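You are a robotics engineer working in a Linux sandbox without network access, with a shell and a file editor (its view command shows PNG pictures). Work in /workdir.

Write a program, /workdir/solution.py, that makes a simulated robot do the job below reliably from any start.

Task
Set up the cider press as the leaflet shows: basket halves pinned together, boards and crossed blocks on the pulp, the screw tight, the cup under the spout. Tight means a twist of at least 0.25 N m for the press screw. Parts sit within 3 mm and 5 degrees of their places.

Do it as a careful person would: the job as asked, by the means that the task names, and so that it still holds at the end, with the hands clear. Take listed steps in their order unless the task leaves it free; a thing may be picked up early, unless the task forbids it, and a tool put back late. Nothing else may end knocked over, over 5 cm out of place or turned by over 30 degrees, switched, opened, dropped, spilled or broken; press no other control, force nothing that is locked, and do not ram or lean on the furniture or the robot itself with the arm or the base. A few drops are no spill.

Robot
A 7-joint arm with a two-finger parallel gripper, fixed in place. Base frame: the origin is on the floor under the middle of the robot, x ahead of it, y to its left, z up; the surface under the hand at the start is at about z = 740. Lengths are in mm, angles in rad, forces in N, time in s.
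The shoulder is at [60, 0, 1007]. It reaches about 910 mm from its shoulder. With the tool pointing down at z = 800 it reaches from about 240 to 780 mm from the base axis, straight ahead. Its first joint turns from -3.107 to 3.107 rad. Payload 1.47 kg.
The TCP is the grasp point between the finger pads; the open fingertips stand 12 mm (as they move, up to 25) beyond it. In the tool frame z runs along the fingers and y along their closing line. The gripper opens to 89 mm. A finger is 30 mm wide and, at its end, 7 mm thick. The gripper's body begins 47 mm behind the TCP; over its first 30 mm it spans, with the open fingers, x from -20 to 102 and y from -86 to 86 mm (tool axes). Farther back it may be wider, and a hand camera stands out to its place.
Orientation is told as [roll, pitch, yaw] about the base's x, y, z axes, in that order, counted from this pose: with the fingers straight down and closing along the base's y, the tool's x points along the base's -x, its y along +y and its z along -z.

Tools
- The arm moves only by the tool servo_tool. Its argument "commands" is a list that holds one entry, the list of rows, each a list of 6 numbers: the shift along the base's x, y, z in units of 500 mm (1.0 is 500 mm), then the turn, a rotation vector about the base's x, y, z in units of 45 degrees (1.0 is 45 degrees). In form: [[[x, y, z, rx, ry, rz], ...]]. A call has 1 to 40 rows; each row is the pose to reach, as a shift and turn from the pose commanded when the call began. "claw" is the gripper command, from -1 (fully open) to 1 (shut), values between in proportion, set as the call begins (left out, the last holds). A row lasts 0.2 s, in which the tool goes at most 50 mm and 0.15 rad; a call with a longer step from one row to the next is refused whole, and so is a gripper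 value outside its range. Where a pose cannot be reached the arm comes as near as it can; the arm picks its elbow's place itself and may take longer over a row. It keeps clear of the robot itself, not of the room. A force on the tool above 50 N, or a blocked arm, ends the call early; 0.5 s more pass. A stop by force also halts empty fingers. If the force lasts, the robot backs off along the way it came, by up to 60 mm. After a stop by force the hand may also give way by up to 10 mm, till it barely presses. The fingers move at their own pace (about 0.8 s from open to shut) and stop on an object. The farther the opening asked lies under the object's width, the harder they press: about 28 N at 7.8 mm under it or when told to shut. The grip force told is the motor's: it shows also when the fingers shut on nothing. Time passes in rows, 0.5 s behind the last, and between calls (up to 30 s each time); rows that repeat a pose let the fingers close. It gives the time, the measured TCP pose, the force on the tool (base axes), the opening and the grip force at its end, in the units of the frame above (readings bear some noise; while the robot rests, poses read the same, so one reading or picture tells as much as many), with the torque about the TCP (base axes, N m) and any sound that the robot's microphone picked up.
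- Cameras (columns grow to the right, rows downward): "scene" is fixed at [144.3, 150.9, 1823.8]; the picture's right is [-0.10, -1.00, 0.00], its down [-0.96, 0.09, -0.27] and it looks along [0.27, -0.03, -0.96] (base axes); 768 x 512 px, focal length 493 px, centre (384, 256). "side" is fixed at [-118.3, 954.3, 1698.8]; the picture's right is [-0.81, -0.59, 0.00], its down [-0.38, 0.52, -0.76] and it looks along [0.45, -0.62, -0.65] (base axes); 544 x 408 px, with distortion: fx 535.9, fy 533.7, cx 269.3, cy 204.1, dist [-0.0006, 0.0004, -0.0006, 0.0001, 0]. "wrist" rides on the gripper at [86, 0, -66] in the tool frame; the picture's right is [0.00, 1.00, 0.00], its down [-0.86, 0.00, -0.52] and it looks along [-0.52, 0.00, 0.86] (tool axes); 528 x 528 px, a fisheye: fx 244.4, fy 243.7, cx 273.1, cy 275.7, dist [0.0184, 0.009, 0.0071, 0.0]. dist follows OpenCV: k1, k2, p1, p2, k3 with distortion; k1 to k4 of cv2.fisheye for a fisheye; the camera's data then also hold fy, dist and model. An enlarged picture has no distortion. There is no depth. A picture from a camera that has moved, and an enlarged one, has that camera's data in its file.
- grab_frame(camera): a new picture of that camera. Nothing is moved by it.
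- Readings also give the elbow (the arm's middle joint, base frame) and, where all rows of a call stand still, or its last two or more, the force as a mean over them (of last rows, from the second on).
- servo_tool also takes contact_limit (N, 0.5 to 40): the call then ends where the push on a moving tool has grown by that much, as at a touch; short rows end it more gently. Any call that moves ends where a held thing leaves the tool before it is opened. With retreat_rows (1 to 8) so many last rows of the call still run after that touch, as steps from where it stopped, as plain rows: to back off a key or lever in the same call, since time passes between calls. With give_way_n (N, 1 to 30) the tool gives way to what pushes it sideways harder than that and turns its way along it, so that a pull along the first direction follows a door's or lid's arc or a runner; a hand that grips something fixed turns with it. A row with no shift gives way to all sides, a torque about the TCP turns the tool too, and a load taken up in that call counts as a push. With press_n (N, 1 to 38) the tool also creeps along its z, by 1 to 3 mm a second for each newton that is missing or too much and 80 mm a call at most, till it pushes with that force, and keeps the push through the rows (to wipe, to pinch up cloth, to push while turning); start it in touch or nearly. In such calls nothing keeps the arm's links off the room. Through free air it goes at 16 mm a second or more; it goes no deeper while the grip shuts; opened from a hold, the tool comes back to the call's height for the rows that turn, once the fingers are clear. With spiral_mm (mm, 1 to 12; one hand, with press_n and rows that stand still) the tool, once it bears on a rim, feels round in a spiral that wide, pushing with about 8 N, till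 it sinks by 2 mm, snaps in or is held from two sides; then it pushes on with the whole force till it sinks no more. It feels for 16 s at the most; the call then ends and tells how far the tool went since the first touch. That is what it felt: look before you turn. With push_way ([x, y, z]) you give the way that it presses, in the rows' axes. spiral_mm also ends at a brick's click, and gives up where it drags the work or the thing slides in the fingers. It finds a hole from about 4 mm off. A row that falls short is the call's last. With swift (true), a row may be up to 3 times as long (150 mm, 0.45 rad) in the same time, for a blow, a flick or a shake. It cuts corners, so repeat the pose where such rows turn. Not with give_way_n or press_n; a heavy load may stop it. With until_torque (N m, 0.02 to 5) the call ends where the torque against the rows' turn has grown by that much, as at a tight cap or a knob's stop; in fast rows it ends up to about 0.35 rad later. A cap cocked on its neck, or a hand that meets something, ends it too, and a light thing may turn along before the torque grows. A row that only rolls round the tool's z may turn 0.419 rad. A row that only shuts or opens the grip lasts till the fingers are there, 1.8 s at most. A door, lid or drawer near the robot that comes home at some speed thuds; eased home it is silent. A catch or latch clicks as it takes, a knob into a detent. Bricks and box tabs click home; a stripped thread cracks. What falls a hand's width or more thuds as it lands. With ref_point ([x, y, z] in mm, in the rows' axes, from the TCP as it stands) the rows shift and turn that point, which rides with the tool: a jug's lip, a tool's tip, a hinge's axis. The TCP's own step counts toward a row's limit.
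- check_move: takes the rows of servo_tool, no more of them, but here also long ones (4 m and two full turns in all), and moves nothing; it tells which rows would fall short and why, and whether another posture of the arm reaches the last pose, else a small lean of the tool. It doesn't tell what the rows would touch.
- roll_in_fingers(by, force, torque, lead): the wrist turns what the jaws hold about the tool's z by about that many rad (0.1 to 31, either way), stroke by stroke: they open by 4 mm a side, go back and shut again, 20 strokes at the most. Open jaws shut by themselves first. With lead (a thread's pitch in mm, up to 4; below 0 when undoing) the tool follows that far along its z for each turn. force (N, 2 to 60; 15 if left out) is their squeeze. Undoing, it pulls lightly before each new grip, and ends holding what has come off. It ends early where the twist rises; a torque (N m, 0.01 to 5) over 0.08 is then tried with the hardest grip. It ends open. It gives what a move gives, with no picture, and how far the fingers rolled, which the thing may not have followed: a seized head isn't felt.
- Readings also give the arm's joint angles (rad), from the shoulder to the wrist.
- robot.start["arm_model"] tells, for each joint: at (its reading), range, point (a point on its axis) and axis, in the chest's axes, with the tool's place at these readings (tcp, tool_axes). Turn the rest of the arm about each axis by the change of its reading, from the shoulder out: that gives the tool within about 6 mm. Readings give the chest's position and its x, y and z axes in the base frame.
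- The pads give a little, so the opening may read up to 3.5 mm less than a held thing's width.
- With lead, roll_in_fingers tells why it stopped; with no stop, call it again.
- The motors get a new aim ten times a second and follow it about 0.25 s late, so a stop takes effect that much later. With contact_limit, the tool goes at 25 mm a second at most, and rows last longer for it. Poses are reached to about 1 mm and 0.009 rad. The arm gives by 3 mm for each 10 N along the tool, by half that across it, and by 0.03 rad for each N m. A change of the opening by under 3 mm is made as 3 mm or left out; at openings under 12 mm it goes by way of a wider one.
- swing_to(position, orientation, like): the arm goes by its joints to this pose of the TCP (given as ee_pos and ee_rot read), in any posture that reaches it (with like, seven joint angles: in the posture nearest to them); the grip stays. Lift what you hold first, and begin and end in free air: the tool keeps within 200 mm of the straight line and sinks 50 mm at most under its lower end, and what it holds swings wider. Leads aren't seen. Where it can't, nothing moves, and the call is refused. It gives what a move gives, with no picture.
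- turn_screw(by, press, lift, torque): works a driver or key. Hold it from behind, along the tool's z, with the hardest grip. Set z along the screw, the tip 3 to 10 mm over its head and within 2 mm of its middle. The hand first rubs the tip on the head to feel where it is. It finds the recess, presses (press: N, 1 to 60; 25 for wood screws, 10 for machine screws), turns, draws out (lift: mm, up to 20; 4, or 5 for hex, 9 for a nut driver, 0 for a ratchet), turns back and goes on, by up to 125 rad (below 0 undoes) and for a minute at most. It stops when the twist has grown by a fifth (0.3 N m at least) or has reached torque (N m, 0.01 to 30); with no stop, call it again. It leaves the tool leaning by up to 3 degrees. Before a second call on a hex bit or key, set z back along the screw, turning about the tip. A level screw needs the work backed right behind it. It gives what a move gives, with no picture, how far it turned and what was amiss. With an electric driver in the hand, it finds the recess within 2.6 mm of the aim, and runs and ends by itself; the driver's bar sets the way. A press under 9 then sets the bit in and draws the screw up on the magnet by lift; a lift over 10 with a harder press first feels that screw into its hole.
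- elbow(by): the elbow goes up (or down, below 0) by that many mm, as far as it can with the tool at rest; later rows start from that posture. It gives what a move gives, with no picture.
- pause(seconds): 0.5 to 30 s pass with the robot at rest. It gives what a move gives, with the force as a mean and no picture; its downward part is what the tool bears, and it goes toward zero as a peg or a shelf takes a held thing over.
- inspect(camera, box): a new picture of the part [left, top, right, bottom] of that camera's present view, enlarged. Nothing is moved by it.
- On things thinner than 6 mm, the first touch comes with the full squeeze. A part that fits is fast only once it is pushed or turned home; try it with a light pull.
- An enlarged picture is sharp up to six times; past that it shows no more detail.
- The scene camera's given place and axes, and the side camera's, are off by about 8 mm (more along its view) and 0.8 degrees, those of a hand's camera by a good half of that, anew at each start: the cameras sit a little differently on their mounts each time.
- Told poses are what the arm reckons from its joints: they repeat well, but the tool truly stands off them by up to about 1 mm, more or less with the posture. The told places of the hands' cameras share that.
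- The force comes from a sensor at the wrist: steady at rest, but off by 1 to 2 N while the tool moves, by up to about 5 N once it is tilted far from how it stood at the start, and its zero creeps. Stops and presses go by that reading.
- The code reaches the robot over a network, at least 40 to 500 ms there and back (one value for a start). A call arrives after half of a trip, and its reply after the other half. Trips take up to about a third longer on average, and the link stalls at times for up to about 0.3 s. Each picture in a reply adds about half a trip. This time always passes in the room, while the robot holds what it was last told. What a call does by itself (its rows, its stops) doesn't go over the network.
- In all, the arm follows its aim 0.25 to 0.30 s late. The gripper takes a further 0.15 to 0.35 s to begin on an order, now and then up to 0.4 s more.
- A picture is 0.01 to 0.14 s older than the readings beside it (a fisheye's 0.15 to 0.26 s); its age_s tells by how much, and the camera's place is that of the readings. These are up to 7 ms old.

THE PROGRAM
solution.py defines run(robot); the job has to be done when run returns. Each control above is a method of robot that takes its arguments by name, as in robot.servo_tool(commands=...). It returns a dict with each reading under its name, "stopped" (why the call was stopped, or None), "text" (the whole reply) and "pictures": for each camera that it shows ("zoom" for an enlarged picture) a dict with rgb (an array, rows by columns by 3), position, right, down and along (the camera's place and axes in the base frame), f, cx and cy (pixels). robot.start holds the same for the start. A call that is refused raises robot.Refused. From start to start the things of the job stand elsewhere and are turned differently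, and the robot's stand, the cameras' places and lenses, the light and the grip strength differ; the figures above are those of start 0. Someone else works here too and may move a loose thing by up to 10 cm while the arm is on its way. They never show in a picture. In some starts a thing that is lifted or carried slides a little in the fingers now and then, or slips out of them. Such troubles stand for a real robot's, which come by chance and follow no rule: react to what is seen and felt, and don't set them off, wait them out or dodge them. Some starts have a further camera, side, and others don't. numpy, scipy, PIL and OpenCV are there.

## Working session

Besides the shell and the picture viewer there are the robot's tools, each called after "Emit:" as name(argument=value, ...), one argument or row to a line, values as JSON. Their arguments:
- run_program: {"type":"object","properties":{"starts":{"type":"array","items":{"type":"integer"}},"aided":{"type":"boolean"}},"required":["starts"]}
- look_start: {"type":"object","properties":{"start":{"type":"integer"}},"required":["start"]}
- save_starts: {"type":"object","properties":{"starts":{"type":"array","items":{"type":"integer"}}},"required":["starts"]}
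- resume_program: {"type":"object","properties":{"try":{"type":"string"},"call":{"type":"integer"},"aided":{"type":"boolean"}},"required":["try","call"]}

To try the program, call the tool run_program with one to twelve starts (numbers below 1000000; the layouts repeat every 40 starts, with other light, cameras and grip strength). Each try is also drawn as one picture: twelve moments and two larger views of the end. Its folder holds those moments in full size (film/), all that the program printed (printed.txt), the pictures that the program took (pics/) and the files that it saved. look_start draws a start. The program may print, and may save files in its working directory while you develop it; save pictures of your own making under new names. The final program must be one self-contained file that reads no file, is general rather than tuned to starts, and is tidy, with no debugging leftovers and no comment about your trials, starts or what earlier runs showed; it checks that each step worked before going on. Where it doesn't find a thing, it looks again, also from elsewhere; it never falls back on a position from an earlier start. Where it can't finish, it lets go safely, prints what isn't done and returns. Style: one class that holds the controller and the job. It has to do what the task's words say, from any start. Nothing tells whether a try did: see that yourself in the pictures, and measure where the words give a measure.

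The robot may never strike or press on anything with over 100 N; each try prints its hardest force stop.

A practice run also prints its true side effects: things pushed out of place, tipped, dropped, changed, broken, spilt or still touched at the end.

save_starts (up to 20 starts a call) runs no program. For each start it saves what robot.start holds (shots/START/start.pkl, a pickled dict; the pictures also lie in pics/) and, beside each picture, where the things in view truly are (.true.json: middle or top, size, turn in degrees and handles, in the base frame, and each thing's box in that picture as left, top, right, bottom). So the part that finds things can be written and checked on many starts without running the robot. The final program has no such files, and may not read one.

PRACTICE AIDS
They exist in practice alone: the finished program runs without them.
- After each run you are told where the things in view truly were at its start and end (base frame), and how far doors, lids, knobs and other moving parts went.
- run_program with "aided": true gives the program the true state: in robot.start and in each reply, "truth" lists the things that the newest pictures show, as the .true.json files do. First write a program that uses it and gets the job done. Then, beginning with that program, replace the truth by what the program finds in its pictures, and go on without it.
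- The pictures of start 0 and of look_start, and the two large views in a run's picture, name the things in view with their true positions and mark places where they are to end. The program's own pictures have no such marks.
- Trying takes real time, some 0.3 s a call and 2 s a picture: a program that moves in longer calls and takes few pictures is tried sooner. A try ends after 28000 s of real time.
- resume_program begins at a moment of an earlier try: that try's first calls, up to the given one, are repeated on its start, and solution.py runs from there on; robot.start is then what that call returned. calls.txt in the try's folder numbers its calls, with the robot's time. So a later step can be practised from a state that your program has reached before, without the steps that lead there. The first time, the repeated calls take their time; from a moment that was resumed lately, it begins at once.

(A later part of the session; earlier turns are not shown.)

```bash
cd /workdir; sed -n 268,520p src/5_job.py
```

```text
        return max((fit(form, pose, views, **options) for pose in starts), key=lambda found: found.quality,
                   default=Record(quality=0.0))

    def find_stand(self, views):
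        middle = self.base + [390, 150, 0]
        found = max((self.best_fit(SHAPES["stand"], sightings(SHAPES["stand"], view, middle, 600, cell=5, count=3),
                                   [view], reach=10) for view in views), key=lambda found: found.quality)
        dbg("stand", found.quality)  #D
        if found.quality > 0.35:
            self.stand = Record(kind="stand", pose=found.pose)
        return found.quality > 0.35

    def calibrate(self, views):
        """Finds how the camera truly sits on the hand, from views of the stand."""
        form, play = SHAPES["stand"], np.r_[ON_SURFACE, 6, 6, 6, 0.02, 0.02, 0.02]
        singles = [fit(form, self.stand.pose, [view], reach=10) for view in views]
        scans = [scan(v, visible_edges(v, form, s.pose, []), s.pose, 1.5) for v, s in zip(views, singles)]
        start, drift = self.stand.pose, np.r_[np.zeros(6), untwist(self.correction)]
        frame = shift(*start[:3, 3])
        for width in (None, None, 3.0, 2.0, 1.5, 1.0, 1.0):
            rows, offsets, weights = [], [], []
            for view, single, scanned in zip(views, singles, scans):
                if width:
                    scanned = scan(view, visible_edges(view, form, self.stand.pose, []), self.stand.pose, width)
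                    offset, weight = nearest_edges(scanned)
                else:
                    seen = apply(view.pose @ inv(view.told @ self.correction), scanned.points)
                    modelled = apply(self.stand.pose @ inv(single.pose), scanned.points)
                    offset, weight = ((seen - modelled) * scanned.normals).sum(axis=1), np.ones(len(seen))
                rows.append(np.c_[leverage(scanned, frame), -leverage(scanned, view.pose)])
                offsets.append(offset)
                weights.append(weight)
            drift += solve(np.vstack(rows), np.hstack(offsets), np.hstack(weights), play, drift, (width or 15) / 3)
            self.stand.pose = frame @ twist(drift[:6]) @ inv(frame) @ start
            for view in views:
                view.pose = view.told @ twist(drift[6:])
        self.correction = twist(drift[6:])
        shares = [np.mean(np.abs(offset) < 0.6) for offset in offsets]
        dbg("calibration", drift[6:9], drift[9:] * 1000, np.array(shares), np.array([s.quality for s in singles]))  #D
        return min(shares) > 0.5

    def find_furniture(self, view):
        """Finds the bench, and with it the wall at its end, and the leaflets that stand on it."""
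        middle, spout = self.stand.pose[:3, 3], self.stand.pose[:3, 0]
        self.ahead = ahead = spout * np.sign(spout @ (middle - self.base))
        self.open_air = middle - 100 * ahead
        del self.furniture[2:]
        yaw = np.arctan2(ahead[1], ahead[0])
        form, corner = SHAPES["bench"], middle - 300 * ahead - 450 * np.cross(Z, ahead)
        bench = self.best_fit(form, sightings(form, view, corner, 250, (yaw - 0.3, yaw + 0.3), 5), [view], reach=8)
        if bench.quality > 0.25:
            self.furniture.append(obstacle(box(-200, 900, -300, -12, 0, 1200, step=300), bench.pose))
        form = SHAPES["leaflet"]
        starts = sightings(form, view, middle + 170 * ahead, 260, (yaw - 0.4, yaw + 0.4), 5)
        leaflet = self.best_fit(form, [p for p in starts if (p[:3, 3] - middle) @ ahead > 60], [view], reach=8)
        if leaflet.quality > 0.3:
            self.furniture += [obstacle(form, leaflet.pose @ shift(y=y)) for y in (0, 440)]
        dbg("bench", bench.quality, untwist(bench.pose), "leaflet", leaflet.quality, untwist(inv(bench.pose) @ leaflet.pose))  #D

    def vacant(self, kind, pose):
        """Whether a thing can stand there without running into another."""
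        others = self.solids(pose, [t for t in self.things if t.kind == "rack" and kind in ("pin", "screw")])
        points = apply(pose, 0.9 * points_of(SHAPES[kind]) + 0.1 * MIDDLES[kind])
        return not others or np.mean(depth_outside(points, others) < -1) < 0.08

    def candidates(self, kind, view, middle):
        """Poses about the middle where a thing of that kind may be."""
        racks = [t.pose @ spin for t in self.things if t.kind == "rack" for spin in spins(2)]
        placed = [self.stand.pose @ spot.pose for spot in self.spots(kind) if spot.tries and not spot.thing]
        if kind == "pin":
            return placed + [rack @ shift(x, 0, 40) for rack in racks for x in (-65, -10)]
        rest = LYING_SCREW if kind == "screw" else np.eye(4)
        yaws = (0, 2 * pi if kind == "screw" else 0.01 if kind in ROUND else 2 * pi / SYMMETRY[kind])
        poses = sightings(moved(rest, SHAPES[kind]), view, middle, 330, yaws, 3, 6 + PARTS[kind])
        poses = [pose @ rest for pose in poses if self.vacant(kind, pose @ rest)]
        return placed + poses + [rack @ shift(60) for rack in racks if kind == "screw"]

    def refit(self, kind, pose, views, reach=6.0, without=(), rise=0.02):
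        """Fits a thing that rests on something, whose height is known to within the rise."""
        others = self.solids(pose, without)
        if kind == "screw" and abs(pose[2, 2]) < 0.6:
            return fit(SHAPES[kind], pose, views, others, np.array([20, 0.5, 20, 0.3, 0.01, 0.2]), reach,
                       pose @ shift(z=110) @ turn((np.arctan2(*pose[2, 1::-1]) - pi / 2) * Z))
        tip = 5e-5 if pose[2, 2] > 0.999 else 0.05 * rise
        play = np.array([30, 30, rise, tip, tip, 5e-5 if kind in ROUND and abs(pose[2, 2]) > 0.99 else 0.5])
        return fit(SHAPES[kind], pose, views, others, play, reach)

    def missing(self):
        return [kind for kind, count in PARTS.items() if sum(t.kind == kind for t in self.things) < count]

    def in_sight(self, thing, view):
        """Whether most of a thing shows in the part of the view that can be enlarged."""
        points = extent(thing)
        pixels = project(view, points)
        shown = ((pixels > TILE_EDGES[0]) & (pixels < TILE_EDGES[-1])).all(axis=1)
        shown &= ~hidden(points + Z, view.pose[:3, 3], view.hand + self.solids(thing.pose, [thing]))
        return shown.mean() > 0.6

    def check_loose(self, view, middle, radius):
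        """Forgets the loose things about the middle that are not where they were. Tells whether all are."""
        loose = [t for t in self.loose() if norm((t.pose[:3, 3] - middle)[:2]) < radius and self.in_sight(t, view)]
        gone = []
        for thing in loose:
            found = self.refit(thing.kind, thing.pose, [view], 5, [thing])
            if found.quality < 0.6 or displacement(thing, found.pose) > 3:
                found = self.refit(thing.kind, thing.pose, self.close_ups(view, thing), 8, [thing], 1)
                dbg("   doubt", thing.kind, round(found.edges, 2), round(found.colour, 2), found.count, six(inv(thing.pose) @ found.pose), err(thing))  #D
                if found.edges < 0.38 or found.quality < 0.48 and displacement(thing, found.pose) > 3:
                    gone.append(thing)
                else:
                    thing.pose = shift(z=(thing.pose - found.pose)[2, 3] * upright(thing.pose)) @ found.pose
        self.forget(gone)
        return not gone

    def forget(self, things):
        self.things = [t for t in self.things if not among(t, things)]
        for thing in things:
            self.last_seen = thing.pose[:3, 3]
        for spot in self.spots():
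            if among(spot.thing, things):
                spot.thing = None

    def spots(self, kind=None):
        return [spot for name, spots in self.steps for spot in spots if kind in (None, name)]

    def placed(self):
        return [spot.thing for spot in self.spots() if spot.thing]

    def loose(self, kind=None):
        """The things that are neither at a place on the press nor in the hand."""
        return [t for t in self.things if kind in (None, t.kind) and not among(t, [self.held, *self.placed()])]

    def spot_missing(self, view, point):
        """Looks in the view just taken for the missing things; each has to pass in the enlarged tiles."""
        for kind in self.missing():
            turns = [turn(k * pi / 9 * Z) for k in range(3 if kind == "screw" else 1)]
            rough = [self.refit(kind, pose, [view], 7) for pose in self.candidates(kind, view, point)]
            for guess in sorted(rough, key=lambda guess: -guess.quality * (0.4 + 0.6 * guess.alone)):
                thing = Record(kind=kind, pose=guess.pose)
                if kind not in self.missing() or guess.quality < 0.25 or not self.in_sight(thing, view):
                    continue
                found = max((self.refit(kind, guess.pose @ spin, self.close_ups(view, thing), 5) for spin in turns),
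                            key=lambda found: found.quality)
                thing.pose = found.pose
                cand(thing, guess, found)  #D
                if found.quality > 0.62 and self.vacant(kind, found.pose):
                    self.things.append(thing)

    def search(self, point, yaw):
        """Looks down at that part of the bench for things that have gone and for missing ones that stand upright."""
        self.travel(self.vantage(point, yaw, 0, 450))
        view = self.picture()
        self.check_loose(view, point, 330)
        self.spot_missing(view, point)
        return view

    def lookouts(self):
        """Points on the bench to look down at, each with the turn of the hand to do it in."""
        middle, left = self.stand.pose[:3, 3], np.cross(Z, self.ahead)
        return [(middle + x * self.ahead + y * left, yaw) for x, y, yaw in (
            (-70, 200, -pi / 2), (-70, -200, pi / 2), (-200, 0, pi / 2), (-150, 330, -pi / 2), (-150, -330, pi / 2),
            (80, 250, pi), (80, -250, pi), (-100, 150, pi / 2), (-100, -150, -pi / 2))]

    def remember(self, name, view):
        """Keeps a view, to tell later what has changed."""
        self.earlier[name] = Record(tool=view.told @ inv(CAMERA_MOUNT), edges=edge_map(view),
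                                    poses=[thing.pose for thing in self.things])

    def identify(self, kind, views, point):
        """The best fit for a thing of that kind that lies in any way on something at the point."""
        form, others, starts = SHAPES[kind], self.solids(shift(*point)), []
        bare = shape(form.edges, form.solids, form.shafts, form.skin[form.skin[:, 3] != NOT_WOOD], form.corners)
        for up in directions(kind):
            rest = shift(z=point[2] - BENCH_Z) @ resting(kind, up)
            starts += [pose @ rest for pose in sightings(moved(rest, bare), views[0], point, 45, cell=3, count=2)]
        fits = [fit(form, pose, views, others, ANYHOW, 9) for pose in starts]
        for count, reach in ((12, 9), (6, 6), (6, 3), (0, 0)):
            fits.sort(key=lambda found: (0.25 - found.quality) * np.sqrt(found.count))
            starts = [found.pose for found in fits[:count]]
            starts += [pose @ change for pose in starts[:2] for change in LOOKALIKES.get(kind, [])]
            fits += [fit(form, pose, views, others, ANYHOW, reach) for pose in starts]
        return next((found for found in fits if found.count > 60 and self.vacant(kind, found.pose)), Record(quality=0))

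    def examine(self, points):
        """Looks from several sides for missing things that may lie anyhow, on something at one of the points."""
        middle, views = max(points, key=lambda point: point[2]) + 15 * Z, []
        around = np.vstack([point + list(product((-85, 85), (-85, 85), (0, 40))) for point in points])
        for yaw, slant in ((pi / 2, 0), (1.0, 0.6), (-1.0, 0.6), (pi, 0.6), (2.1, 0.5), (-2.1, 0.5)):
            tool = self.vantage(middle, yaw, slant, 320)
            blocked = hidden(middle[None], (tool @ CAMERA_MOUNT)[:3, 3], self.solids(shift(*middle)))[0]
            if not views or len(views) < 4 and not blocked:
                self.travel(tool)
                views.append(self.look_at(around))
        for kind, point in product(self.missing(), points):
            if kind in self.missing():
                found = self.identify(kind, views, point)
                dbg("   identify", kind, len(views), np.rint(point - BENCH_Z * Z), found.quality, *([found.count, six(found.pose), err(Record(kind=kind, pose=found.pose))] if found.quality else []))  #D
                if found.quality > 0.55:
                    self.things.append(Record(kind=kind, pose=settled(kind, found.pose)))

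    def perches(self, ground, eye):
        """The points on the line from a point of the bench to the eye at which a thing could lie."""
        line = [ground + (eye - ground) * (BENCH_Z + z - ground[2]) / (eye - ground)[2] for z in (6, 30, 88, 165, 192, 215)]
        solids = self.solids(shift(*ground))
        return [point for point in line if point is line[0] or solids and depth_outside(point[None], solids)[0] < 25]

    def seek_change(self, earlier, seen):
        """Goes back to where an earlier view was taken, and examines what is new there and not among the seen points."""
        self.travel(earlier.tool)
        view = self.picture()
        self.check_loose(view, view.pose[:3, 3], 330)
        shifted = [t for t in self.things if min(displacement(t, pose) for pose in [np.eye(4), *earlier.poses]) > 2]
        for ground in novelties(view, earlier.edges, [extent(thing) for thing in shifted])[:4]:
            if self.missing() and all(norm(ground - point) > 40 for point in seen) and norm(ground - self.base) < 930:
                seen.append(ground)
                self.examine(self.perches(ground, view.pose[:3, 3]))

    def find_missing(self, near):
        """Looks for the missing things: near that point, where something has changed, and over the whole bench."""
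        if near is not None and self.missing():
            ground = np.r_[near[:2], BENCH_Z]
            self.search(ground, np.copysign(pi / 2, (self.stand.pose[:3, 3] - near) @ np.cross(Z, self.ahead)))
            if self.missing():
                self.examine(self.perches(ground, ground + Z))
        seen = []
        for earlier in self.earlier.values():
            if self.missing():
                self.seek_change(earlier, seen)
        for lookout in self.lookouts():
            if self.missing():
                self.search(*lookout)
        dbg("missing", self.missing())  #D

    def survey(self):
        """Finds the stand, the camera's true place, the furniture and all parts."""
        if not self.find_stand([view_of(p) for name, p in self.robot.start["pictures"].items() if name != "side"]):
            for bearing in (0.0, 0.8, -0.5, 1.4):
                self.travel(self.vantage(apply(turn(bearing * Z), [500, 0, BENCH_Z]), pi / 2, 0, 480))
                if self.find_stand([self.picture()]):
                    break
            else:
                raise Setback("the press stand was not found")
        for _ in range(3):
            self.travel(self.vantage(self.stand.pose[:3, 3], pi / 2, 0, 470))
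            wide = self.picture()
            self.find_stand([wide])
            self.find_furniture(wide)
            close = [self.look(self.stand)]
            for yaw, slant, distance in ((1.0, 0.6, 300), (pi, 0.6, 300), (-1.0, 0.6, 300), (-pi / 2, 0, 330)):
                self.travel(self.vantage(apply(self.stand.pose, [0, 0, 100]), yaw, slant, distance))
                close.append(self.look(self.stand))
            if self.calibrate(close):
                break
```

```bash
cd /workdir; sed -n 520,768p src/5_job.py
```

```text
                break
        wide.pose = wide.told @ self.correction
        self.find_furniture(wide)
        self.remember("press", wide)
        for number, lookout in enumerate(self.lookouts()):
            if number < 2 or self.missing():
                self.remember(number, self.search(*lookout))
        dbg("missing", self.missing())  #D
        self.mark_work_area()
        self.plan_ahead()

    def mark_work_area(self):
        """The part of the bench that the press's things span."""
        points = np.vstack([apply(t.pose, SHAPES[t.kind].edges[::5, :3]) for t in [self.stand, *self.things]
                            if t.kind != "screw"])
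        self.work_area = solid(points[:, :2], 0, 2000).solids[0]

    def fit_stand(self, view):
        found = fit(SHAPES["stand"], self.stand.pose, [view], self.solids(self.stand.pose, [self.stand]), reach=5)
        dbg("   press", round(found.quality, 2), found.count, six(inv(self.stand.pose) @ found.pose))  #D
        return found

    def check_stand(self, view):
        """Where the view shows the stand, which has to be where it was thought to be."""
        found = self.fit_stand(view)
        if found.count > 120 and (found.quality < 0.4 or displacement(self.stand, found.pose) > 5):
            raise Setback("the press is not where it was")
        return found.pose

    def follow_stand(self, wide):
        """Finds the stand again where it has been pushed, and moves what is on it along."""
        found = self.fit_stand(wide)
        if found.quality < 0.4 or displacement(self.stand, found.pose) > 4 or not self.placed():
            starts = sightings(SHAPES["stand"], wide, self.stand.pose[:3, 3], 150, cell=4, count=2)
            found = self.best_fit(SHAPES["stand"], [self.stand.pose, *starts], [wide], reach=8)
            found = fit(SHAPES["stand"], found.pose, [self.look(Record(kind="stand", pose=found.pose))])
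            if found.quality > 0.35 and displacement(self.stand, found.pose) > 3 * bool(self.placed()):
                change = found.pose @ inv(self.stand.pose)
                for thing in [self.stand, *self.placed()]:
                    thing.pose = change @ thing.pose

    def review(self):
        """Looks down on the press, and measures against the stand where each part on it lies."""
        self.set_opening(88)
        self.travel(self.vantage(self.stand.pose[:3, 3] - 20 * self.ahead, pi, 0, 450))
        wide = self.picture()
        self.follow_stand(wide)
        view = self.look(self.stand, *self.placed())
        view.pose = self.stand.pose @ inv(self.check_stand(view)) @ view.pose
        for step, (kind, spots) in enumerate(self.steps):
            for thing in [spot.thing for spot in spots if spot.thing]:
                found = self.refit(kind, thing.pose, [view], 4, [thing])
                if step >= self.begun() or found.quality < .5 or displacement(thing, found.pose) > 1.5: dbg("   review", kind, round(found.quality, 2), found.count, six(inv(thing.pose) @ found.pose), err(Record(kind=kind, pose=found.pose)))  #D
                if found.quality > 0.45 and found.count > 40:
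                    thing.pose = found.pose
                elif found.count > 40 and step >= self.begun() and kind != "screw":
                    self.forget([thing])
                    raise Setback(f"the {kind} is not in its place")
        if not self.missing():
            self.remember("press", wide)

    def track(self, thing, view, reach=6.0, rise=0.02):
        """Fits a resting thing anew. Tells how far it lies from where it was thought to be."""
        found = self.refit(thing.kind, thing.pose, [view], reach, [thing], rise)
        dbg("   track", thing.kind, round(found.edges, 2), round(found.colour, 2), found.count, six(inv(thing.pose) @ found.pose))  #D
        if found.quality < 0.4:
            self.forget([thing])
            raise Setback(f"the {thing.kind} is not where it was")
        change, thing.pose = displacement(thing, found.pose), found.pose
        return change

    def fit_in_hand(self, view, pose):
        """Fits the held thing, which may have slid down between the pads or swung about their middle."""
        closing = self.tool[:3, 1]
        across = unit(np.cross(closing, Z))
        frame = pose_of(np.c_[across, closing, np.cross(across, closing)], apply(self.tool, [0, 0, fingertip(self.gap) - 7]))
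        return fit(SHAPES[self.held.kind], pose, [view], (), IN_FINGERS, 6, frame)

    def track_held(self):
        """Follows the held thing where it has slid in the fingers."""
        thing = self.held
        view = self.look(thing)
        thing.pose = self.tool @ thing.in_hand
        found = self.fit_in_hand(view, thing.pose)
        dbg("   held", round(found.edges, 2), round(found.colour, 2), found.count, six(inv(self.tool) @ found.pose @ thing.bias @ inv(thing.in_hand)), self.gap, hand_err(self, found.pose @ thing.bias))  #D
        if found.quality > 0.35 and displacement(thing, found.pose @ thing.bias) > 1:
            thing.pose = found.pose @ thing.bias
            thing.in_hand = inv(self.tool) @ thing.pose

    # ------------------------------------------------------------ taking and placing

    def grip_costs(self, grips, paths, gaps, obstacles, limit):
        """What each grip costs on its path of tool poses: inf out of reach or without room.

        Room is checked in the order of the cost so far, and only up to the limit's number of good grips.
        """
        joints, strain = self.inverse(np.reshape(paths, (-1, 4, 4)))
        joints, strain = joints.reshape(len(paths), -1, 7), strain.reshape(len(paths), -1).max(axis=1) + grips
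        costs = np.full(len(paths), np.inf)
        for k in np.argsort(strain)[:np.isfinite(strain).sum()]:
            room = self.room(joints[k], gaps[k], obstacles).min(axis=0)
            if room.min() > 0.3:
                costs[k] = strain[k] + np.sum(2 * ramp(room, 3.5, 0) + 0.3 * ramp(room, 25, 5))
                if np.isfinite(costs).sum() >= limit:
                    break
        return costs

    def way_out(self, thing):
        """The offsets by which a thing is lifted."""
        local = apply(inv(self.stand.pose), thing.pose[:3, 3])
        if thing.kind == "cup" and upright(thing.pose) and norm(local - [135, 0, 16]) < 25:
            return min(self.ways_in("cup"), key=lambda ways: ways[0] @ self.ahead)[::-1]
        return np.array([Z * (60 if upright(thing.pose) and thing.kind in ("pin", "screw") else 35)])

    def ways_in(self, kind, spot=None):
        """The ways by which a thing can come to the spot, each as offsets from it."""
        ways = np.array([WAY_IN[kind]] + CUP_FROM_THE_SIDE * (kind == "cup"))
        ways = ways @ (self.stand.pose @ spot.pose if kind == "board" else self.stand.pose)[:3, :3].T
        for half in self.spots("basket half"):
            if kind == "board" and half.thing and half.pose[0, 0] * spot.pose[0, 0] > 0:
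                ways[:, :-1, :2] += (half.thing.pose - self.stand.pose)[:2, 3]  # past the rim, where that stands
        return ways

    def take_costs(self, thing, grips, obstacles, limit=np.inf):
        """What each grip costs for taking the thing; one that has failed before costs more."""
        tools = [thing.pose @ grip.tool for grip in grips]
        paths = [[tool, tool @ shift(z=-35), tool @ shift(z=-70), shift(*self.way_out(thing)[-1]) @ tool]
                 for tool in tools]
        costs = [grip.cost + flat_view(tool)
                 + sum(kind == thing.kind and norm(failed - grip.tool) < 3 for kind, failed in self.failed_grips)
                 for grip, tool in zip(grips, tools)]
        return self.grip_costs(costs, paths, [g.opening for g in grips], obstacles, limit)

    def best_put(self, thing, grips, costs, targets, ways, spot=None):
        """Of the grips at these costs and the target poses, the best pair for setting the thing down."""
        targets = np.array(targets)
        tools = targets @ np.array([grip.tool for grip in grips])[:, None]
        costs = costs[:, None] + 3 * np.arccos(np.clip(targets[:, 2, 2], -1, 1)) * (thing.kind != "screw")
        costs[(tools[..., 2, :3] @ HAND_OUTLINE.T).min(axis=2) + tools[..., 2, 3] < BENCH_Z] = np.inf
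        costs += flat_view(tools) * toppled(thing)
        pairs = np.transpose(np.unravel_index(np.argsort(costs, axis=None), costs.shape))
        pairs = pairs[:min(2400, np.isfinite(costs).sum())]
        if not len(pairs):
            return Record(cost=np.inf)
        paths = [[shift(*way) @ tools[k, n] for way in [0 * Z, 45 * Z, *ways[:2]]] for k, n in pairs]
        if spot and thing.kind == "pin":
            for path, (k, n) in zip(paths, pairs):
                path += [targets[n] @ shift(z=z) @ turn(-prong_side(grips[k]) * PIN_LEAN * X) @ grips[k].tool
                         for z in (25, 40)]
        totals = self.grip_costs(costs[tuple(pairs.T)], paths, [grips[k].opening - 3 for k, _ in pairs],
                                 self.obstacles(thing), 25)
        k, n = pairs[np.argmin(totals)]
        return Record(cost=totals.min(), thing=thing, grip=grips[k], target=targets[n], ways=ways, spot=spot)

    def plans(self, thing, spots, obstacles=None):
        """For each spot on the press, the best way to bring the thing there in one grip."""
        grips = grips_of(thing)
        costs = self.take_costs(thing, grips, obstacles or self.obstacles())
        plans = []
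        for spot in spots:
            targets = [self.stand.pose @ spot.pose @ spin for spin in spins(SYMMETRY[thing.kind])]
            options = (self.best_put(thing, grips, costs, targets, ways, spot) for ways in self.ways_in(thing.kind, spot))
            plans.append(next((plan for plan in options if np.isfinite(plan.cost)), Record(cost=np.inf)))
        return plans

    def place_for(self, thing, spot):
        """The pose at the spot that is the nearest for the thing."""
        target = self.stand.pose @ spot.pose
        if thing.kind in ROUND + ("screw",):
            return target @ turn(untwist(inv(target) @ thing.pose)[5] * Z)
        return min((target @ spin for spin in spins(SYMMETRY[thing.kind])), key=lambda pose: displacement(thing, pose))

    def nudge(self, spot):
        """A plan that lifts the thing at the spot a little and sets it right."""
        thing, grips = spot.thing, grips_of(spot.thing)
        costs = self.take_costs(thing, grips, self.obstacles())
        return self.best_put(thing, grips, costs, [self.place_for(thing, spot)], np.array([4 * Z]), spot)

    def built_up(self, kind):
        """The obstacles that the press will be when a thing of that kind has its turn."""
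        last = max(k for k, step in enumerate(self.steps) if step[0] == kind)
        return [obstacle(SHAPES[name], self.stand.pose @ spot.pose) for name, spots in self.steps[:last] for spot in spots]

    def stopover(self, thing):
        """A plan that sets the thing down on a free part of the bench, from where one grip gets it to a spot."""
        grips, others, rests = grips_of(thing), self.obstacles(thing), ways_to_rest(thing)
        costs = self.take_costs(thing, grips, self.obstacles())
        points = apply(rests[0], SHAPES[thing.kind].edges[:, :3])
        middle = (points.min(axis=0) + points.max(axis=0)) / 2 * [1, 1, 0]
        later = others + self.built_up(thing.kind) + ([obstacle(SHAPES["stand"], self.nearer.pose)] if self.nearer else [])
        spots = [spot for spot in self.spots(thing.kind) if not spot.thing][-2:]
        grid = np.array([[x, y, BENCH_Z + 10] for x in range(-300, 800, 20) for y in range(-600, 900, 20)])
        grid = grid[depth_outside(grid, [self.work_area]) < -20]
        space = depth_outside(grid, [s for body in later[1:] for s in body.solids]) - norm((points - middle)[:, :2], axis=1).max()
        merit = np.minimum(space, 60) - 0.2 * np.abs(norm((grid - self.base)[:, :2], axis=1) - 450)
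        merit += 0.3 * np.minimum(norm(grid - self.stand.pose[:3, 3], axis=1), 300)
        merit[space < 6] = -np.inf
        for _ in range(4):
            if np.isinf(merit.max()) or np.isinf(costs.min()):
                break
            centre = grid[np.argmax(merit)]
            merit[norm(grid - centre, axis=1) < 70] = -np.inf
            options = []
            for spin in spins(8 if SYMMETRY[thing.kind] < 3 or thing.kind == "screw" or toppled(thing) else 1):
                site = shift(*centre[:2], BENCH_Z) @ spin @ shift(*-middle)
                there = Record(kind=thing.kind, pose=site @ rests[0])
                plan = self.best_put(thing, grips, costs, [site @ rest for rest in rests], [40 * Z, 12 * Z])
                if np.isfinite(plan.cost):
                    plan.cost += min(p.cost for p in self.plans(there, spots, later + [obstacle(SHAPES[thing.kind], there.pose)]))
                    options.append(plan)
            best = min(options, key=lambda plan: plan.cost, default=Record(cost=np.inf))
            if np.isfinite(best.cost):
                return best
        return Record(cost=np.inf)

    def choose(self, kind, spots):
        """The next move toward filling the spots: of the best assignment, the harder half first.

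        What has fallen on the press is cleared away first, and what has toppled is stood up; a pin needs no standing up.
        """
        loose = self.loose(kind)
        if len(loose) < len(spots):
            raise Setback(f"a {kind} was not found")
        loose = [t for t in loose if norm((t.pose - self.stand.pose)[:2, 3]) < 105] or loose
        for thing in loose:
            if toppled(thing) and kind != "pin" and np.isfinite((plan := self.stopover(thing)).cost):
                return plan
        table = [self.plans(thing, spots) for thing in loose]
        options = [[table[row][column] for column, row in enumerate(rows)]
                   for rows in permutations(range(len(loose)), len(spots))] or [[plan] for row in table for plan in row]
        best = min(options, key=lambda plans: sum(min(plan.cost, 20) for plan in plans))
        direct = [plan for plan in best if np.isfinite(plan.cost)]
        if direct:
            return max(direct, key=lambda plan: plan.cost)
        neighbours = [t for t in self.loose() if not among(t, loose) and t.kind != "rack" and
                      any(clearance(t, thing) < 45 for thing in loose)]
        for thing in loose + sorted(neighbours, key=lambda t: min(clearance(t, thing) for thing in loose)):
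            if not (thing.kind == "pin" and upright(thing.pose)) and np.isfinite((plan := self.stopover(thing)).cost):
                return plan
        raise Setback(f"no grip was found for the {kind}")

    def walled_in(self, thing):
        """Whether the press, once built up, will leave no good grip on the thing."""
        obstacles = self.furniture + [obstacle(SHAPES[t.kind], t.pose) for t in (self.stand, thing)]
        return self.take_costs(thing, grips_of(thing), obstacles + self.built_up(thing.kind), 10).min() > 6

    def plan_ahead(self):
        """Decides whether the stand has to come nearer, and which parts have to be moved before the work begins."""
        inward = (self.base - self.stand.pose[:3, 3]) * [1, 1, 0]
```

```bash
cd /workdir; cat src/4_parts.py; cat dev/log.sh; python3 dev/final.py 24
```

```text
# ---------------------------------------------------------------- the parts, their grips and their places

def pinches(point, heading, width, floor=None, leans=(0, 15, 30, 45), cost=0.0, plays=(10, 6)):
    """Grips about a point, closing across the heading and leaning about their closing line.

    The fingertips go down to the floor height, or 12 mm past the point where none is given.
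    """
    grips = []
    for flip, lean, play in product((0, pi), radians(sorted({*leans, *(-a for a in leans)})), plays):
        depth = 12 if floor is None else (point[2] - floor - 15 * abs(np.sin(lean))) / np.cos(lean)
        tool = shift(*point) @ turn((heading + flip) * Z) @ turn(lean * Y) @ TOOL_DOWN
        grips.append(Record(tool=tool @ shift(z=depth - fingertip(width)), width=width, opening=width + play,
                            cost=cost + abs(lean) + abs(10 - play) / 5))
    return grips


def grips_around(pose, point, closing, width, cost=0.0):
    """Grips from above and from the sides on one handhold of a thing that lies anyhow."""
    closing = pose[:3, :3] @ closing
    if abs(closing[2]) > 0.9:
        return []
    down, depths = unit(closing[2] * closing - Z), (4.5, 8) if width == 11 else (-2, 3, 9, 15)
    frame = inv(pose) @ pose_of(np.c_[np.cross(closing, down), closing, down], apply(pose, point))
    return [Record(tool=frame @ turn(flip * Z) @ turn(lean * Y) @ shift(aside, 0, depth - fingertip(width)),
                   width=width, opening=min(width + 11, 88.5),
                   cost=cost + abs(lean) / 2 + (15 - depth + abs(aside)) / 8)
            for flip, lean, aside, depth in product((0, pi), radians(range(-63, 64, 9)), (-9, 0, 9), depths)]


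def grips_of(thing):
    """Ways to take a thing, as tool poses in its own frame."""
    kind, headings = thing.kind, np.arange(6) * pi / 6
    if toppled(thing):
        options = [grips_around(thing.pose, *hold) for hold in HANDHOLDS[kind]]
    elif kind == "basket half":
        options = [pinches([66.8 * np.cos(a), 66.8 * np.sin(a), z], a + pi / 2, 13, floor, [lean], 0.6 * abs(a), (11, 16))
                   for a in np.arange(-4, 5) * STAVE_PITCH for lean, z, floor in WALL_GRIPS]
    elif kind == "pin":
        options = [pinches([0, 0, 21], pi / 2, 12, 15.5, (0, 10, 20, 30, 40))]
    elif kind == "board":
        options = [pinches([30, y, 20], pi / 2, 14, 13.7, cost=abs(y) / 30) for y in (0, -15, 15)]
        options.append(pinches([30, 0, 21], 0, 80, 14.5, cost=2.0, plays=[9]))
    elif kind == "block":
        options = [pinches([0, y, 11], pi / 2, 22, 2.5, cost=abs(y) / 20) for y in (0, -12, 12, -24, 24, -36, 36)]
        options.append(pinches([0, 0, 12], 0, 84, 4, cost=2.5, plays=[5]))
    elif kind == "disc":
        options = [pinches([0, 0, 14], a, 32, 7.5, (0, 15, 30), plays=[10]) for a in headings]
    elif kind == "cup":
        options = [pinches([0, 0, 40], a, 56, leans=(0, 15, 30), plays=[10]) for a in headings]
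        options += [pinches([24 * np.cos(a), 24 * np.sin(a), 44], a + pi / 2, 8, 32, (0, 20, 35), 1.0, [11])
                    for a in np.arange(12) * pi / 6]
    elif upright(thing.pose):
        options = [[grip for grip in pinches([0, 0, 115], a, 54, plays=[14]) if grip.tool[2, 0] < 0.01]
                   for a in headings]
    else:
        level = np.arctan2(*thing.pose[2, 1::-1])
        knob = pinches([0, 0, 114.5], level, 54, leans=range(0, 91, 10), plays=(14, 9))
        options = [[grip for grip in knob if grip.tool[2, 0] < 0.01],
                   pinches([0, 0, 72], level, 11, leans=range(70, 121, 10), plays=[14])]
        options += [grips_around(thing.pose, z * Z, unit(np.cross(thing.pose[2, :3], Z)), 11, 3.0) for z in (45, 70)]
    return [grip for option in options for grip in option]


def upright(pose):
    return pose[2, 2] > 0.95


def toppled(thing):
    return thing.pose[2, 2] < -0.5 if thing.kind == "screw" else not upright(thing.pose)


def flat_view(tools):
    """The cost of a low camera, from which a thing's place is seen less exactly."""
    return 1.5 * ramp(tools[..., 2, :3] @ CAMERA_MOUNT[:3, 3], 62, 10)


def prong_side(grip):
    """Toward which end of a pin the camera sits in that grip."""
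    return np.copysign(1, (grip.tool @ CAMERA_MOUNT)[1, 3])


def place(x, y, z, yaw=0.0):
    return Record(pose=shift(x, y, z) @ turn(yaw * Z), thing=None, tries=0)


def spins(count):
    return [turn(2 * pi * k / count * Z) for k in range(count)]


def among(thing, things):
    return any(thing is other for other in things)


def extent(thing):
    return apply(thing.pose, points_of(SHAPES[thing.kind]))


def clearance(thing, other):
    return depth_outside(extent(thing), obstacle(SHAPES[other.kind], other.pose).solids).min()


def displacement(thing, pose):
    """How far the thing's points lie from where they would be at that pose, at the most."""
    points = points_of(SHAPES[thing.kind])
    if thing.kind == "screw":
        points = points * Z
    return norm(apply(pose, points) - apply(thing.pose, points), axis=1).max()


PARTS = {"rack": 1, "basket half": 2, "board": 2, "disc": 1, "cup": 1, "block": 4, "pin": 2, "screw": 1}
ROUND = ("disc", "cup")
MIDDLES = {kind: points_of(SHAPES[kind]).mean(axis=0) for kind in PARTS}
# For each kind: into how many turns it looks the same, and the offsets from its place by which it comes in.
SYMMETRY = {"basket half": 1, "pin": 2, "board": 1, "block": 2, "disc": 12, "screw": 12, "cup": 12, "rack": 2}
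WAY_IN = {"basket half": [(0, 0, 128), (0, 0, 22)], "pin": [(0, 0, 52)],
          "board": [(-2, 0, 47), (-2, 0, 39), (-2, 0, 22), (0.4, 0, 14)], "block": [(0, 0, 45), (0, 0, 12)],
          "disc": [(0, 0, 40), (0, 0, 12)], "screw": [(0, 0, 103), (0, 0, 87)],
          "cup": [(24, 0, 70), (24, 0, 4), (0, 0, 4)]}
CUP_FROM_THE_SIDE = [[(0, y, 70), (0, y, 4), (0, 0, 4)] for y in (-55, 55)]
SEARCH = np.array([(0, 0, 0), (0, 0, 0), (0.4, 1.3, 0), (0.4, -1.3, 0), (-1.3, 0, 0), (1.6, 0, 0),
                   (1, 3, 0), (1, -3, 0), (3.2, 0, 0), (-3, 0, 0)])
# Lean, height and fingertip height of grips whose pads span two staves of the basket evenly, and touch no third.
WALL_GRIPS = [(0, 100, 84), (15, 101, 84), (30, 104.5, 84), (40, 108.6, 88), (50, 111.5, 90)]
# Where a toppled thing can be pinched (point, closing line, width), and the tilt from which it falls upright.
RADIALS = [turn(k * pi / 6 * Z)[:3, 0] for k in range(12)]
STAVES = [turn((k - 4.5) * STAVE_PITCH * Z)[:3, 0] for k in range(10)]
HANDHOLDS = {"basket half": [(67 * r + z * Z, r, 13) for r in STAVES for z in (8, 102)]
             + [(67 * r + 55 * Z, r, 10) for r in STAVES[::9]],
             "pin": [((x, 0, 21), Y, 26) for x in (-0.6, 2)] + [((0, y, 21), X, 12) for y in (-5, 5)],
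             "board": [((30, y, 20), X, 14) for y in (-25, 0, 25)] + [((30, y, 6), X, 57) for y in (-14, 14)]
             + [((30, 0, 20), Y, 80)] + [((48 * r + 6 * Z), Z, 12) for r in STAVES[::3]],
             "block": [((0, 0, 10), Y, 84)] + [((0, y, 10), *side) for y in (-32, 0, 32) for side in ((X, 22), (Z, 20))],
             "disc": [hold for r in RADIALS[:6] for hold in ((3 * Z, r, 83), (13 * Z, r, 32))]
             + [(33 * r + 3 * Z, Z, 6) for r in RADIALS],
             "cup": [(z * Z, r, 55) for r in RADIALS[:6] for z in (12, 26, 40)],
             "screw": [(z * Z, r, 11) for r in RADIALS[:6] for z in (20, 50, 72)]}
TIPPING = {"basket half": 20, "board": 75, "block": 20, "disc": 75, "cup": 40}
LOOKALIKES = {"basket half": [turn(k * STAVE_PITCH * Z) @ flip for k in (-1, 0, 1)
                              for flip in (np.eye(4), shift(z=109.6) @ turn(pi * X))],
              "block": [shift(-10, 0, 10) @ turn(pi / 2 * Y)], "cup": [shift(z=53.5) @ turn(pi * X)],
              "screw": spins(18)[1:3]}
HAND_OUTLINE = hull(np.minimum(hand_shape(10).points, [999, 999, 12])).corners
UPRIGHT_REACH = 664
TOLERANCE = 1.8
TIGHT_TIP = 148.5
PIN_LEAN = radians(14)
LYING_SCREW = shift(z=6.1) @ turn(radians(78.7) * Y)


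def leaflet_steps():
    """The places of the parts in the stand's frame, in the leaflet's order."""
    return [("basket half", [place(-0.2, 0, 84), place(0.2, 0, 84, pi)]),
            ("pin", [place(0, y, 182, pi / 2) for y in (-83, 83)]),
            ("board", [place(0.4, 0, 159), place(-0.4, 0, 159, pi)]),
            ("block", [place(0, y, 185, pi / 2) for y in (-26, 26)]),
            ("block", [place(x, 0, 205) for x in (-26, 26)]),
            ("disc", [place(0, 0, 225)]),
            ("screw", [place(0, 0, 162)]),
            ("cup", [place(135, 0, 16)])]


def obstacle(form, pose):
    """A shape's solids where it stands, with a ball around them."""
    middle = (form.corners.min(axis=0) + form.corners.max(axis=0)) / 2
    return Record(solids=[planes @ inv(pose) for planes in form.solids], middle=apply(pose, middle),
                  radius=1.1 * norm(form.corners - middle, axis=1).max())


def resting(kind, up):
    """The pose in which a thing lies over the origin on the plane z = 0, with that direction of its own up."""
    pose = turn(-np.arccos(np.clip(up[2], -1, 1)) * Y) @ turn(-np.arctan2(up[1], up[0]) * Z)
    return shift(*-apply(pose, MIDDLES[kind])[:2], -apply(pose, SHAPES[kind].corners)[:, 2].min()) @ pose


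def directions(kind):
    """Directions in a thing's frame, spread over all the ways in which it can be tipped."""
    ups = []
    for tilt in np.linspace(0, pi, 11):
        count = 1 if SYMMETRY[kind] > 2 else max(1, 2 * round(10 * np.sin(tilt) / SYMMETRY[kind]))
        ups += [(turn(2 * pi * k / count / SYMMETRY[kind] * Z) @ turn(tilt * Y))[:3, 2] for k in range(count)]
    return ups


def ways_to_rest(thing):
    """Poses over the origin in which a thing may be let go: as it is to lie, or nearer to that than it is."""
    if thing.kind == "screw":
        return [LYING_SCREW @ turn((pi - np.arctan2(*thing.pose[2, 1::-1])) * Z) @ spin
                for spin in spins(12 if toppled(thing) else 1)]
    if thing.kind == "pin":
        return [resting("pin", up) for up in (X, -X, unit(X + Y), unit(X - Y), unit(Y - X), -unit(X + Y))]
    ups = [up for up in directions(thing.kind) if up[2] > np.cos(radians(TIPPING[thing.kind] * toppled(thing) + 1))]
    arched = thing.kind == "basket half" and thing.pose[2, 0] > -0.5 and toppled(thing)
    if arched or thing.kind in ("basket half", "cup") and thing.pose[2, 2] < -0.5:
        ups.append(-X)
    return [turn(-np.arctan2(up[1], up[0]) * Z).T @ resting(thing.kind, up) @ spin
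            for up in ups for spin in spins(SYMMETRY[thing.kind])]


def settled(kind, pose):
    """The pose, set level and onto the bench where it is nearly so. A block is the same upside down."""
    middle = shift(*MIDDLES[kind])
    if kind == "block" and pose[2, 2] < 0:
        pose = pose @ middle @ turn(pi * Y) @ inv(middle)
    if pose[2, 2] > np.cos(radians(3.5)):
        pose = shift(*apply(pose, MIDDLES[kind])) @ turn(np.arctan2(pose[1, 0], pose[0, 0]) * Z) @ inv(middle)
    lowest = apply(pose, SHAPES[kind].corners)[:, 2].min()
    return shift(z=(BENCH_Z - lowest) * (lowest < BENCH_Z + 2.5)) @ pose


def paced(poses, step):
    """Poses along a chain, at most a step apart, closer together toward both ends."""
    lengths = [max(way / step, angle / min(0.14, step / 150)) for way, angle in map(apart, poses, poses[1:])]
    marks = np.cumsum([0, *lengths]) + 1e-9 * np.arange(len(poses))
    shares = np.linspace(0, 1, int(1.5 * marks[-1]) + 2)[1:]
    at = np.interp(marks[-1] * (shares - np.sin(2 * pi * shares) / (4 * pi)), marks, np.arange(len(poses)))
    first = np.minimum(at.astype(int), len(poses) - 2)
    return [between(poses[k], poses[k + 1], share) for k, share in zip(first, at - first)]

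#!/bin/bash
# log.sh RUN [grep -v pattern]: condensed logs
for d in /workdir/runs/$(printf %03d $1)_start${3:-*}; do echo "== $(basename $d)"; cut -c1-${W:-150} $d/dbg.txt | grep -v '^  *File\|\^\^\|^$\|CHECK' | grep -v "${2:-zzzz}"; done
12 bas(-1,0,0) bas(0,0,0) pin(0,0,0) pin(0,-1,0) boa(0,0,0) boa(-1,0,0) blo(0,0,0) blo(0,0,0) blo(-1,-1,0) blo(-5,1,0 y8)! dis(-1,0,0) scr(0,0,-1) cup far
14 bas(-1,1,0) bas(0,1,0) pin(0,1,0) pin(0,1,0) boa(0,0,0) boa(0,0,0) blo(0,-1,0) blo(0,0,0 t180) blo(0,0,0) blo(1,0,0) dis(0,0,0) scr(1,0,-13) cup(0,0,0)
25 bas(0,2,0) bas(0,1,0) pin(3,1,0)! pin(-2,1,0) boa(2,1,0) boa(0,0,0) blo(1,0,0) blo(0,1,0) blo(0,1,0) blo(0,0,0) dis(0,2,0) scr(0,1,-13) cup(-1,1,0)
27 bas far bas(2,1,0) pin far pin far boa far boa far blo far blo far blo far blo far dis far scr far cup far
32 bas(-1,1,0) bas(0,-1,0) pin(1,0,0) pin(-2,-1,0) boa(0,0,0) boa(-2,0,0) blo(-1,0,0) blo(-1,0,0) blo(-1,0,0) blo(-1,0,0) dis(-1,0,0) scr(0,-1,-13) cup far
39 bas(-1,-1,0) bas(-1,1,0) pin(0,0,0) pin(-1,0,0) boa(0,-1,0) boa(-1,0,0) blo(-1,1,0) blo(-1,0,0) blo(-1,0,0) blo(0,1,0) dis(-1,0,0) scr(0,0,-13) cup(0,0,0)
```

```bash
cd /workdir; W=170 dev/log.sh 24 'track\|held\|press\|bias\|short\|review\|half 0\|eyes\|cand' 12 | tail -60
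```

```text
104    stop stopped in row 11: the force on the tool changed b of 14 [4.7 -0.8 -5.4 | -0.2 -0.0 -0.2] [ 0.1 -0.4 -1.1]
108    stop stopped in row 10: the force on the tool changed b of 13 [4.2 -0.0 -5.1 | 0.0 0.1 0.6] [ 0.  -0.2  0. ]
112    stop stopped in row 9: the force on the tool changed by of 13 [4.8 -0.7 -5.5 | -0.3 0.1 0.3] [-0.3  0.2 -1.4]
116    stop stopped in row 10: the force on the tool changed b of 13 [3.8 -0.3 -5.5 | 0.3 0.1 0.2] [-0.1  0.2 -0.1]
120    stop stopped in row 10: the force on the tool changed b of 13 [5.1 -1.4 -5.9 | -0.5 -0.2 0.2] [-0.3 -0.2  0.4]
124    stop stopped in row 10: the force on the tool changed b of 13 [4.1 -1.0 -6.1 | 0.3 -0.0 0.2] [ 0.  -0.2  0.4]
128    stop stopped in row 10: the force on the tool changed b of 13 [5.0 -0.7 -5.3 | 0.1 -0.0 -0.1] [-0.1 -0.8 -0.7]
132    stop stopped in row 11: the force on the tool changed b of 14 [5.5 -0.7 -4.3 | -0.3 -0.0 0.3] [ 0.   0.1 -1.4]
136    stop stopped in row 10: the force on the tool changed b of 14 [5.7 -1.0 -6.9 | 0.0 0.0 0.3] [ 0.2 -0.6 -0.4]
140    stop stopped in row 9: the force on the tool changed by of 14 [7.0 0.5 -7.9 | 0.3 0.1 -0.1] [-1.8 -0.3 -1.6]
141 SETBACK the basket half did not go down into its place
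142    route 1210.0 300 -17 99
152 missing []
155 grip basket half [66.8 -4.9 113.1 | 23.5 23.5 -87.8] 24 2.23 to [-0.2 0.0 84.0 | 0.0 0.0 0.0] 
178    stop stopped in row 11: the force on the tool changed b of 15 [5.4 -0.6 -8.8 | 0.3 -0.3 0.4] [ 0.   0.2 -0.7]
189 grip pin [-0.0 -13.6 44.5 | 23.5 23.5 -87.8] 22 3.68 to [0.0 -83.0 182.0 | 0.0 0.0 90.0] 
193    doubt pin 1.0 0.02 72 [-0.7 -0.1 0.2 | -0.0 -0.0 0.1] E(-0.3 -0.5 -0.0) z40.0
219 grip pin [-0.0 -8.4 44.0 | 15.7 15.7 -89.0] 22 2.08 to [0.0 83.0 182.0 | 0.0 0.0 90.0] 
248 grip board [30.0 9.2 41.7 | 11.8 -11.8 89.4] 24 4.51 to [-0.4 0.0 159.0 | 0.0 0.0 180.0] 
272 grip board [30.0 1.8 42.8 | 23.5 23.5 -87.8] 24 3.65 to [-0.4 0.0 159.0 | 0.0 0.0 180.0] NUDGE 2.5
292 grip board [30.0 5.8 41.7 | -11.8 11.8 89.4] 24 2.56 to [0.4 0.0 159.0 | 0.0 0.0 0.0] 
316 grip block [0.0 5.2 30.5 | -11.8 11.8 89.4] 32 2.15 to [0.0 -26.0 185.0 | 0.0 0.0 90.0] 
340 grip block [-0.0 -0.0 27.4 | 0.0 -0.0 90.0] 32 2.16 to [0.0 26.0 185.0 | 0.0 0.0 90.0] 
366 grip block [-0.0 -11.9 31.6 | 23.5 23.5 -87.8] 32 2.94 to [-26.0 0.0 205.0 | 0.0 0.0 0.0] 
390 grip block [0.0 5.2 30.5 | -11.8 11.8 89.4] 32 2.56 to [26.0 0.0 205.0 | 0.0 0.0 0.0] 
418 grip disc [4.9 -2.8 35.1 | 3.9 14.7 -29.8] 42 1.98 to [0.0 0.0 225.0 | 0.0 0.0 0.0] 
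442 grip screw [2.2 -1.3 124.6 | 19.6 -5.3 148.9] 68 2.61 to [0.0 0.0 162.0 | 0.0 0.0 0.0] 
453    route 1030.0 120 -13 74
461    stop stopped in row 6: the force on the tool changed by of 6 [-0.3 -0.6 0.6 | 0.3 -0.4 0.1] [ 0.8 -0.3 -0.7]
469    route 1210.0 300 -15 61
470    stop stopped in row 12: the force on the tool passed it of 17 [-58.2 -9.4 77.6 | -0.1 -13.7 0.1] [ 0.6 -0.1  1.4]
470 SETBACK the arm was stopped on its way
471    stop None of 8 [-0.9 -0.3 7.0 | 0.1 0.0 0.0] [ 0.3 -0.3  0.5]
472 missing []
476    route 1210.0 300 -15 61
477    stop stopped in row 12: the force on the tool passed it of 17 [-59.6 -9.6 77.7 | 0.1 -13.4 0.3] [ 0.  -0.6  2.4]
477 SETBACK the arm was stopped on its way
479 missing []
479    route 740.0 120 -9 48
480    stop None of 14 [-31.8 -3.2 62.5 | 0.3 -44.5 -0.4] [ 0.6 -0.3  0.6]
480 SETBACK the arm was stopped on its way
481    stop None of 8 [-0.6 0.0 33.4 | -0.1 0.2 -0.0] [ 0.6 -0.2  0.6]
481 missing []
481    route 740.0 120 -9 48
485    route 1210.0 300 -15 61
486    stop stopped in row 12: the force on the tool passed it of 17 [-58.5 -8.7 77.4 | 0.1 -13.6 -0.2] [ 0.3 -0.4  1.2]
486 SETBACK the arm was stopped on its way
487    stop None of 8 [-2.2 -0.3 4.9 | 0.0 -0.1 0.0] [0.  0.  0.6]
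488 missing []
488    route 740.0 120 -9 48
492    route 1210.0 300 -15 61
493    stop None of 17 [-24.4 -0.4 48.3 | 0.1 -7.5 -0.0] [ 0.7 -0.3  0.7]
493 SETBACK the arm was stopped on its way
494    stop None of 8 [-1.4 -0.3 33.4 | 0.0 0.0 0.0] [ 0.4 -0.4  0.4]
495 missing []
495    route 740.0 120 -10 48
500    route 1210.0 300 -31 62
501    stop stopped in row 13: the force on the tool passed it of 23 [-103.3 9.1 76.9 | -4.0 -14.7 0.1] [ 0.7 -0.2  2. ]
501 SETBACK the arm was stopped on its way
503 END time 829.8 real 828 cpu 48
```

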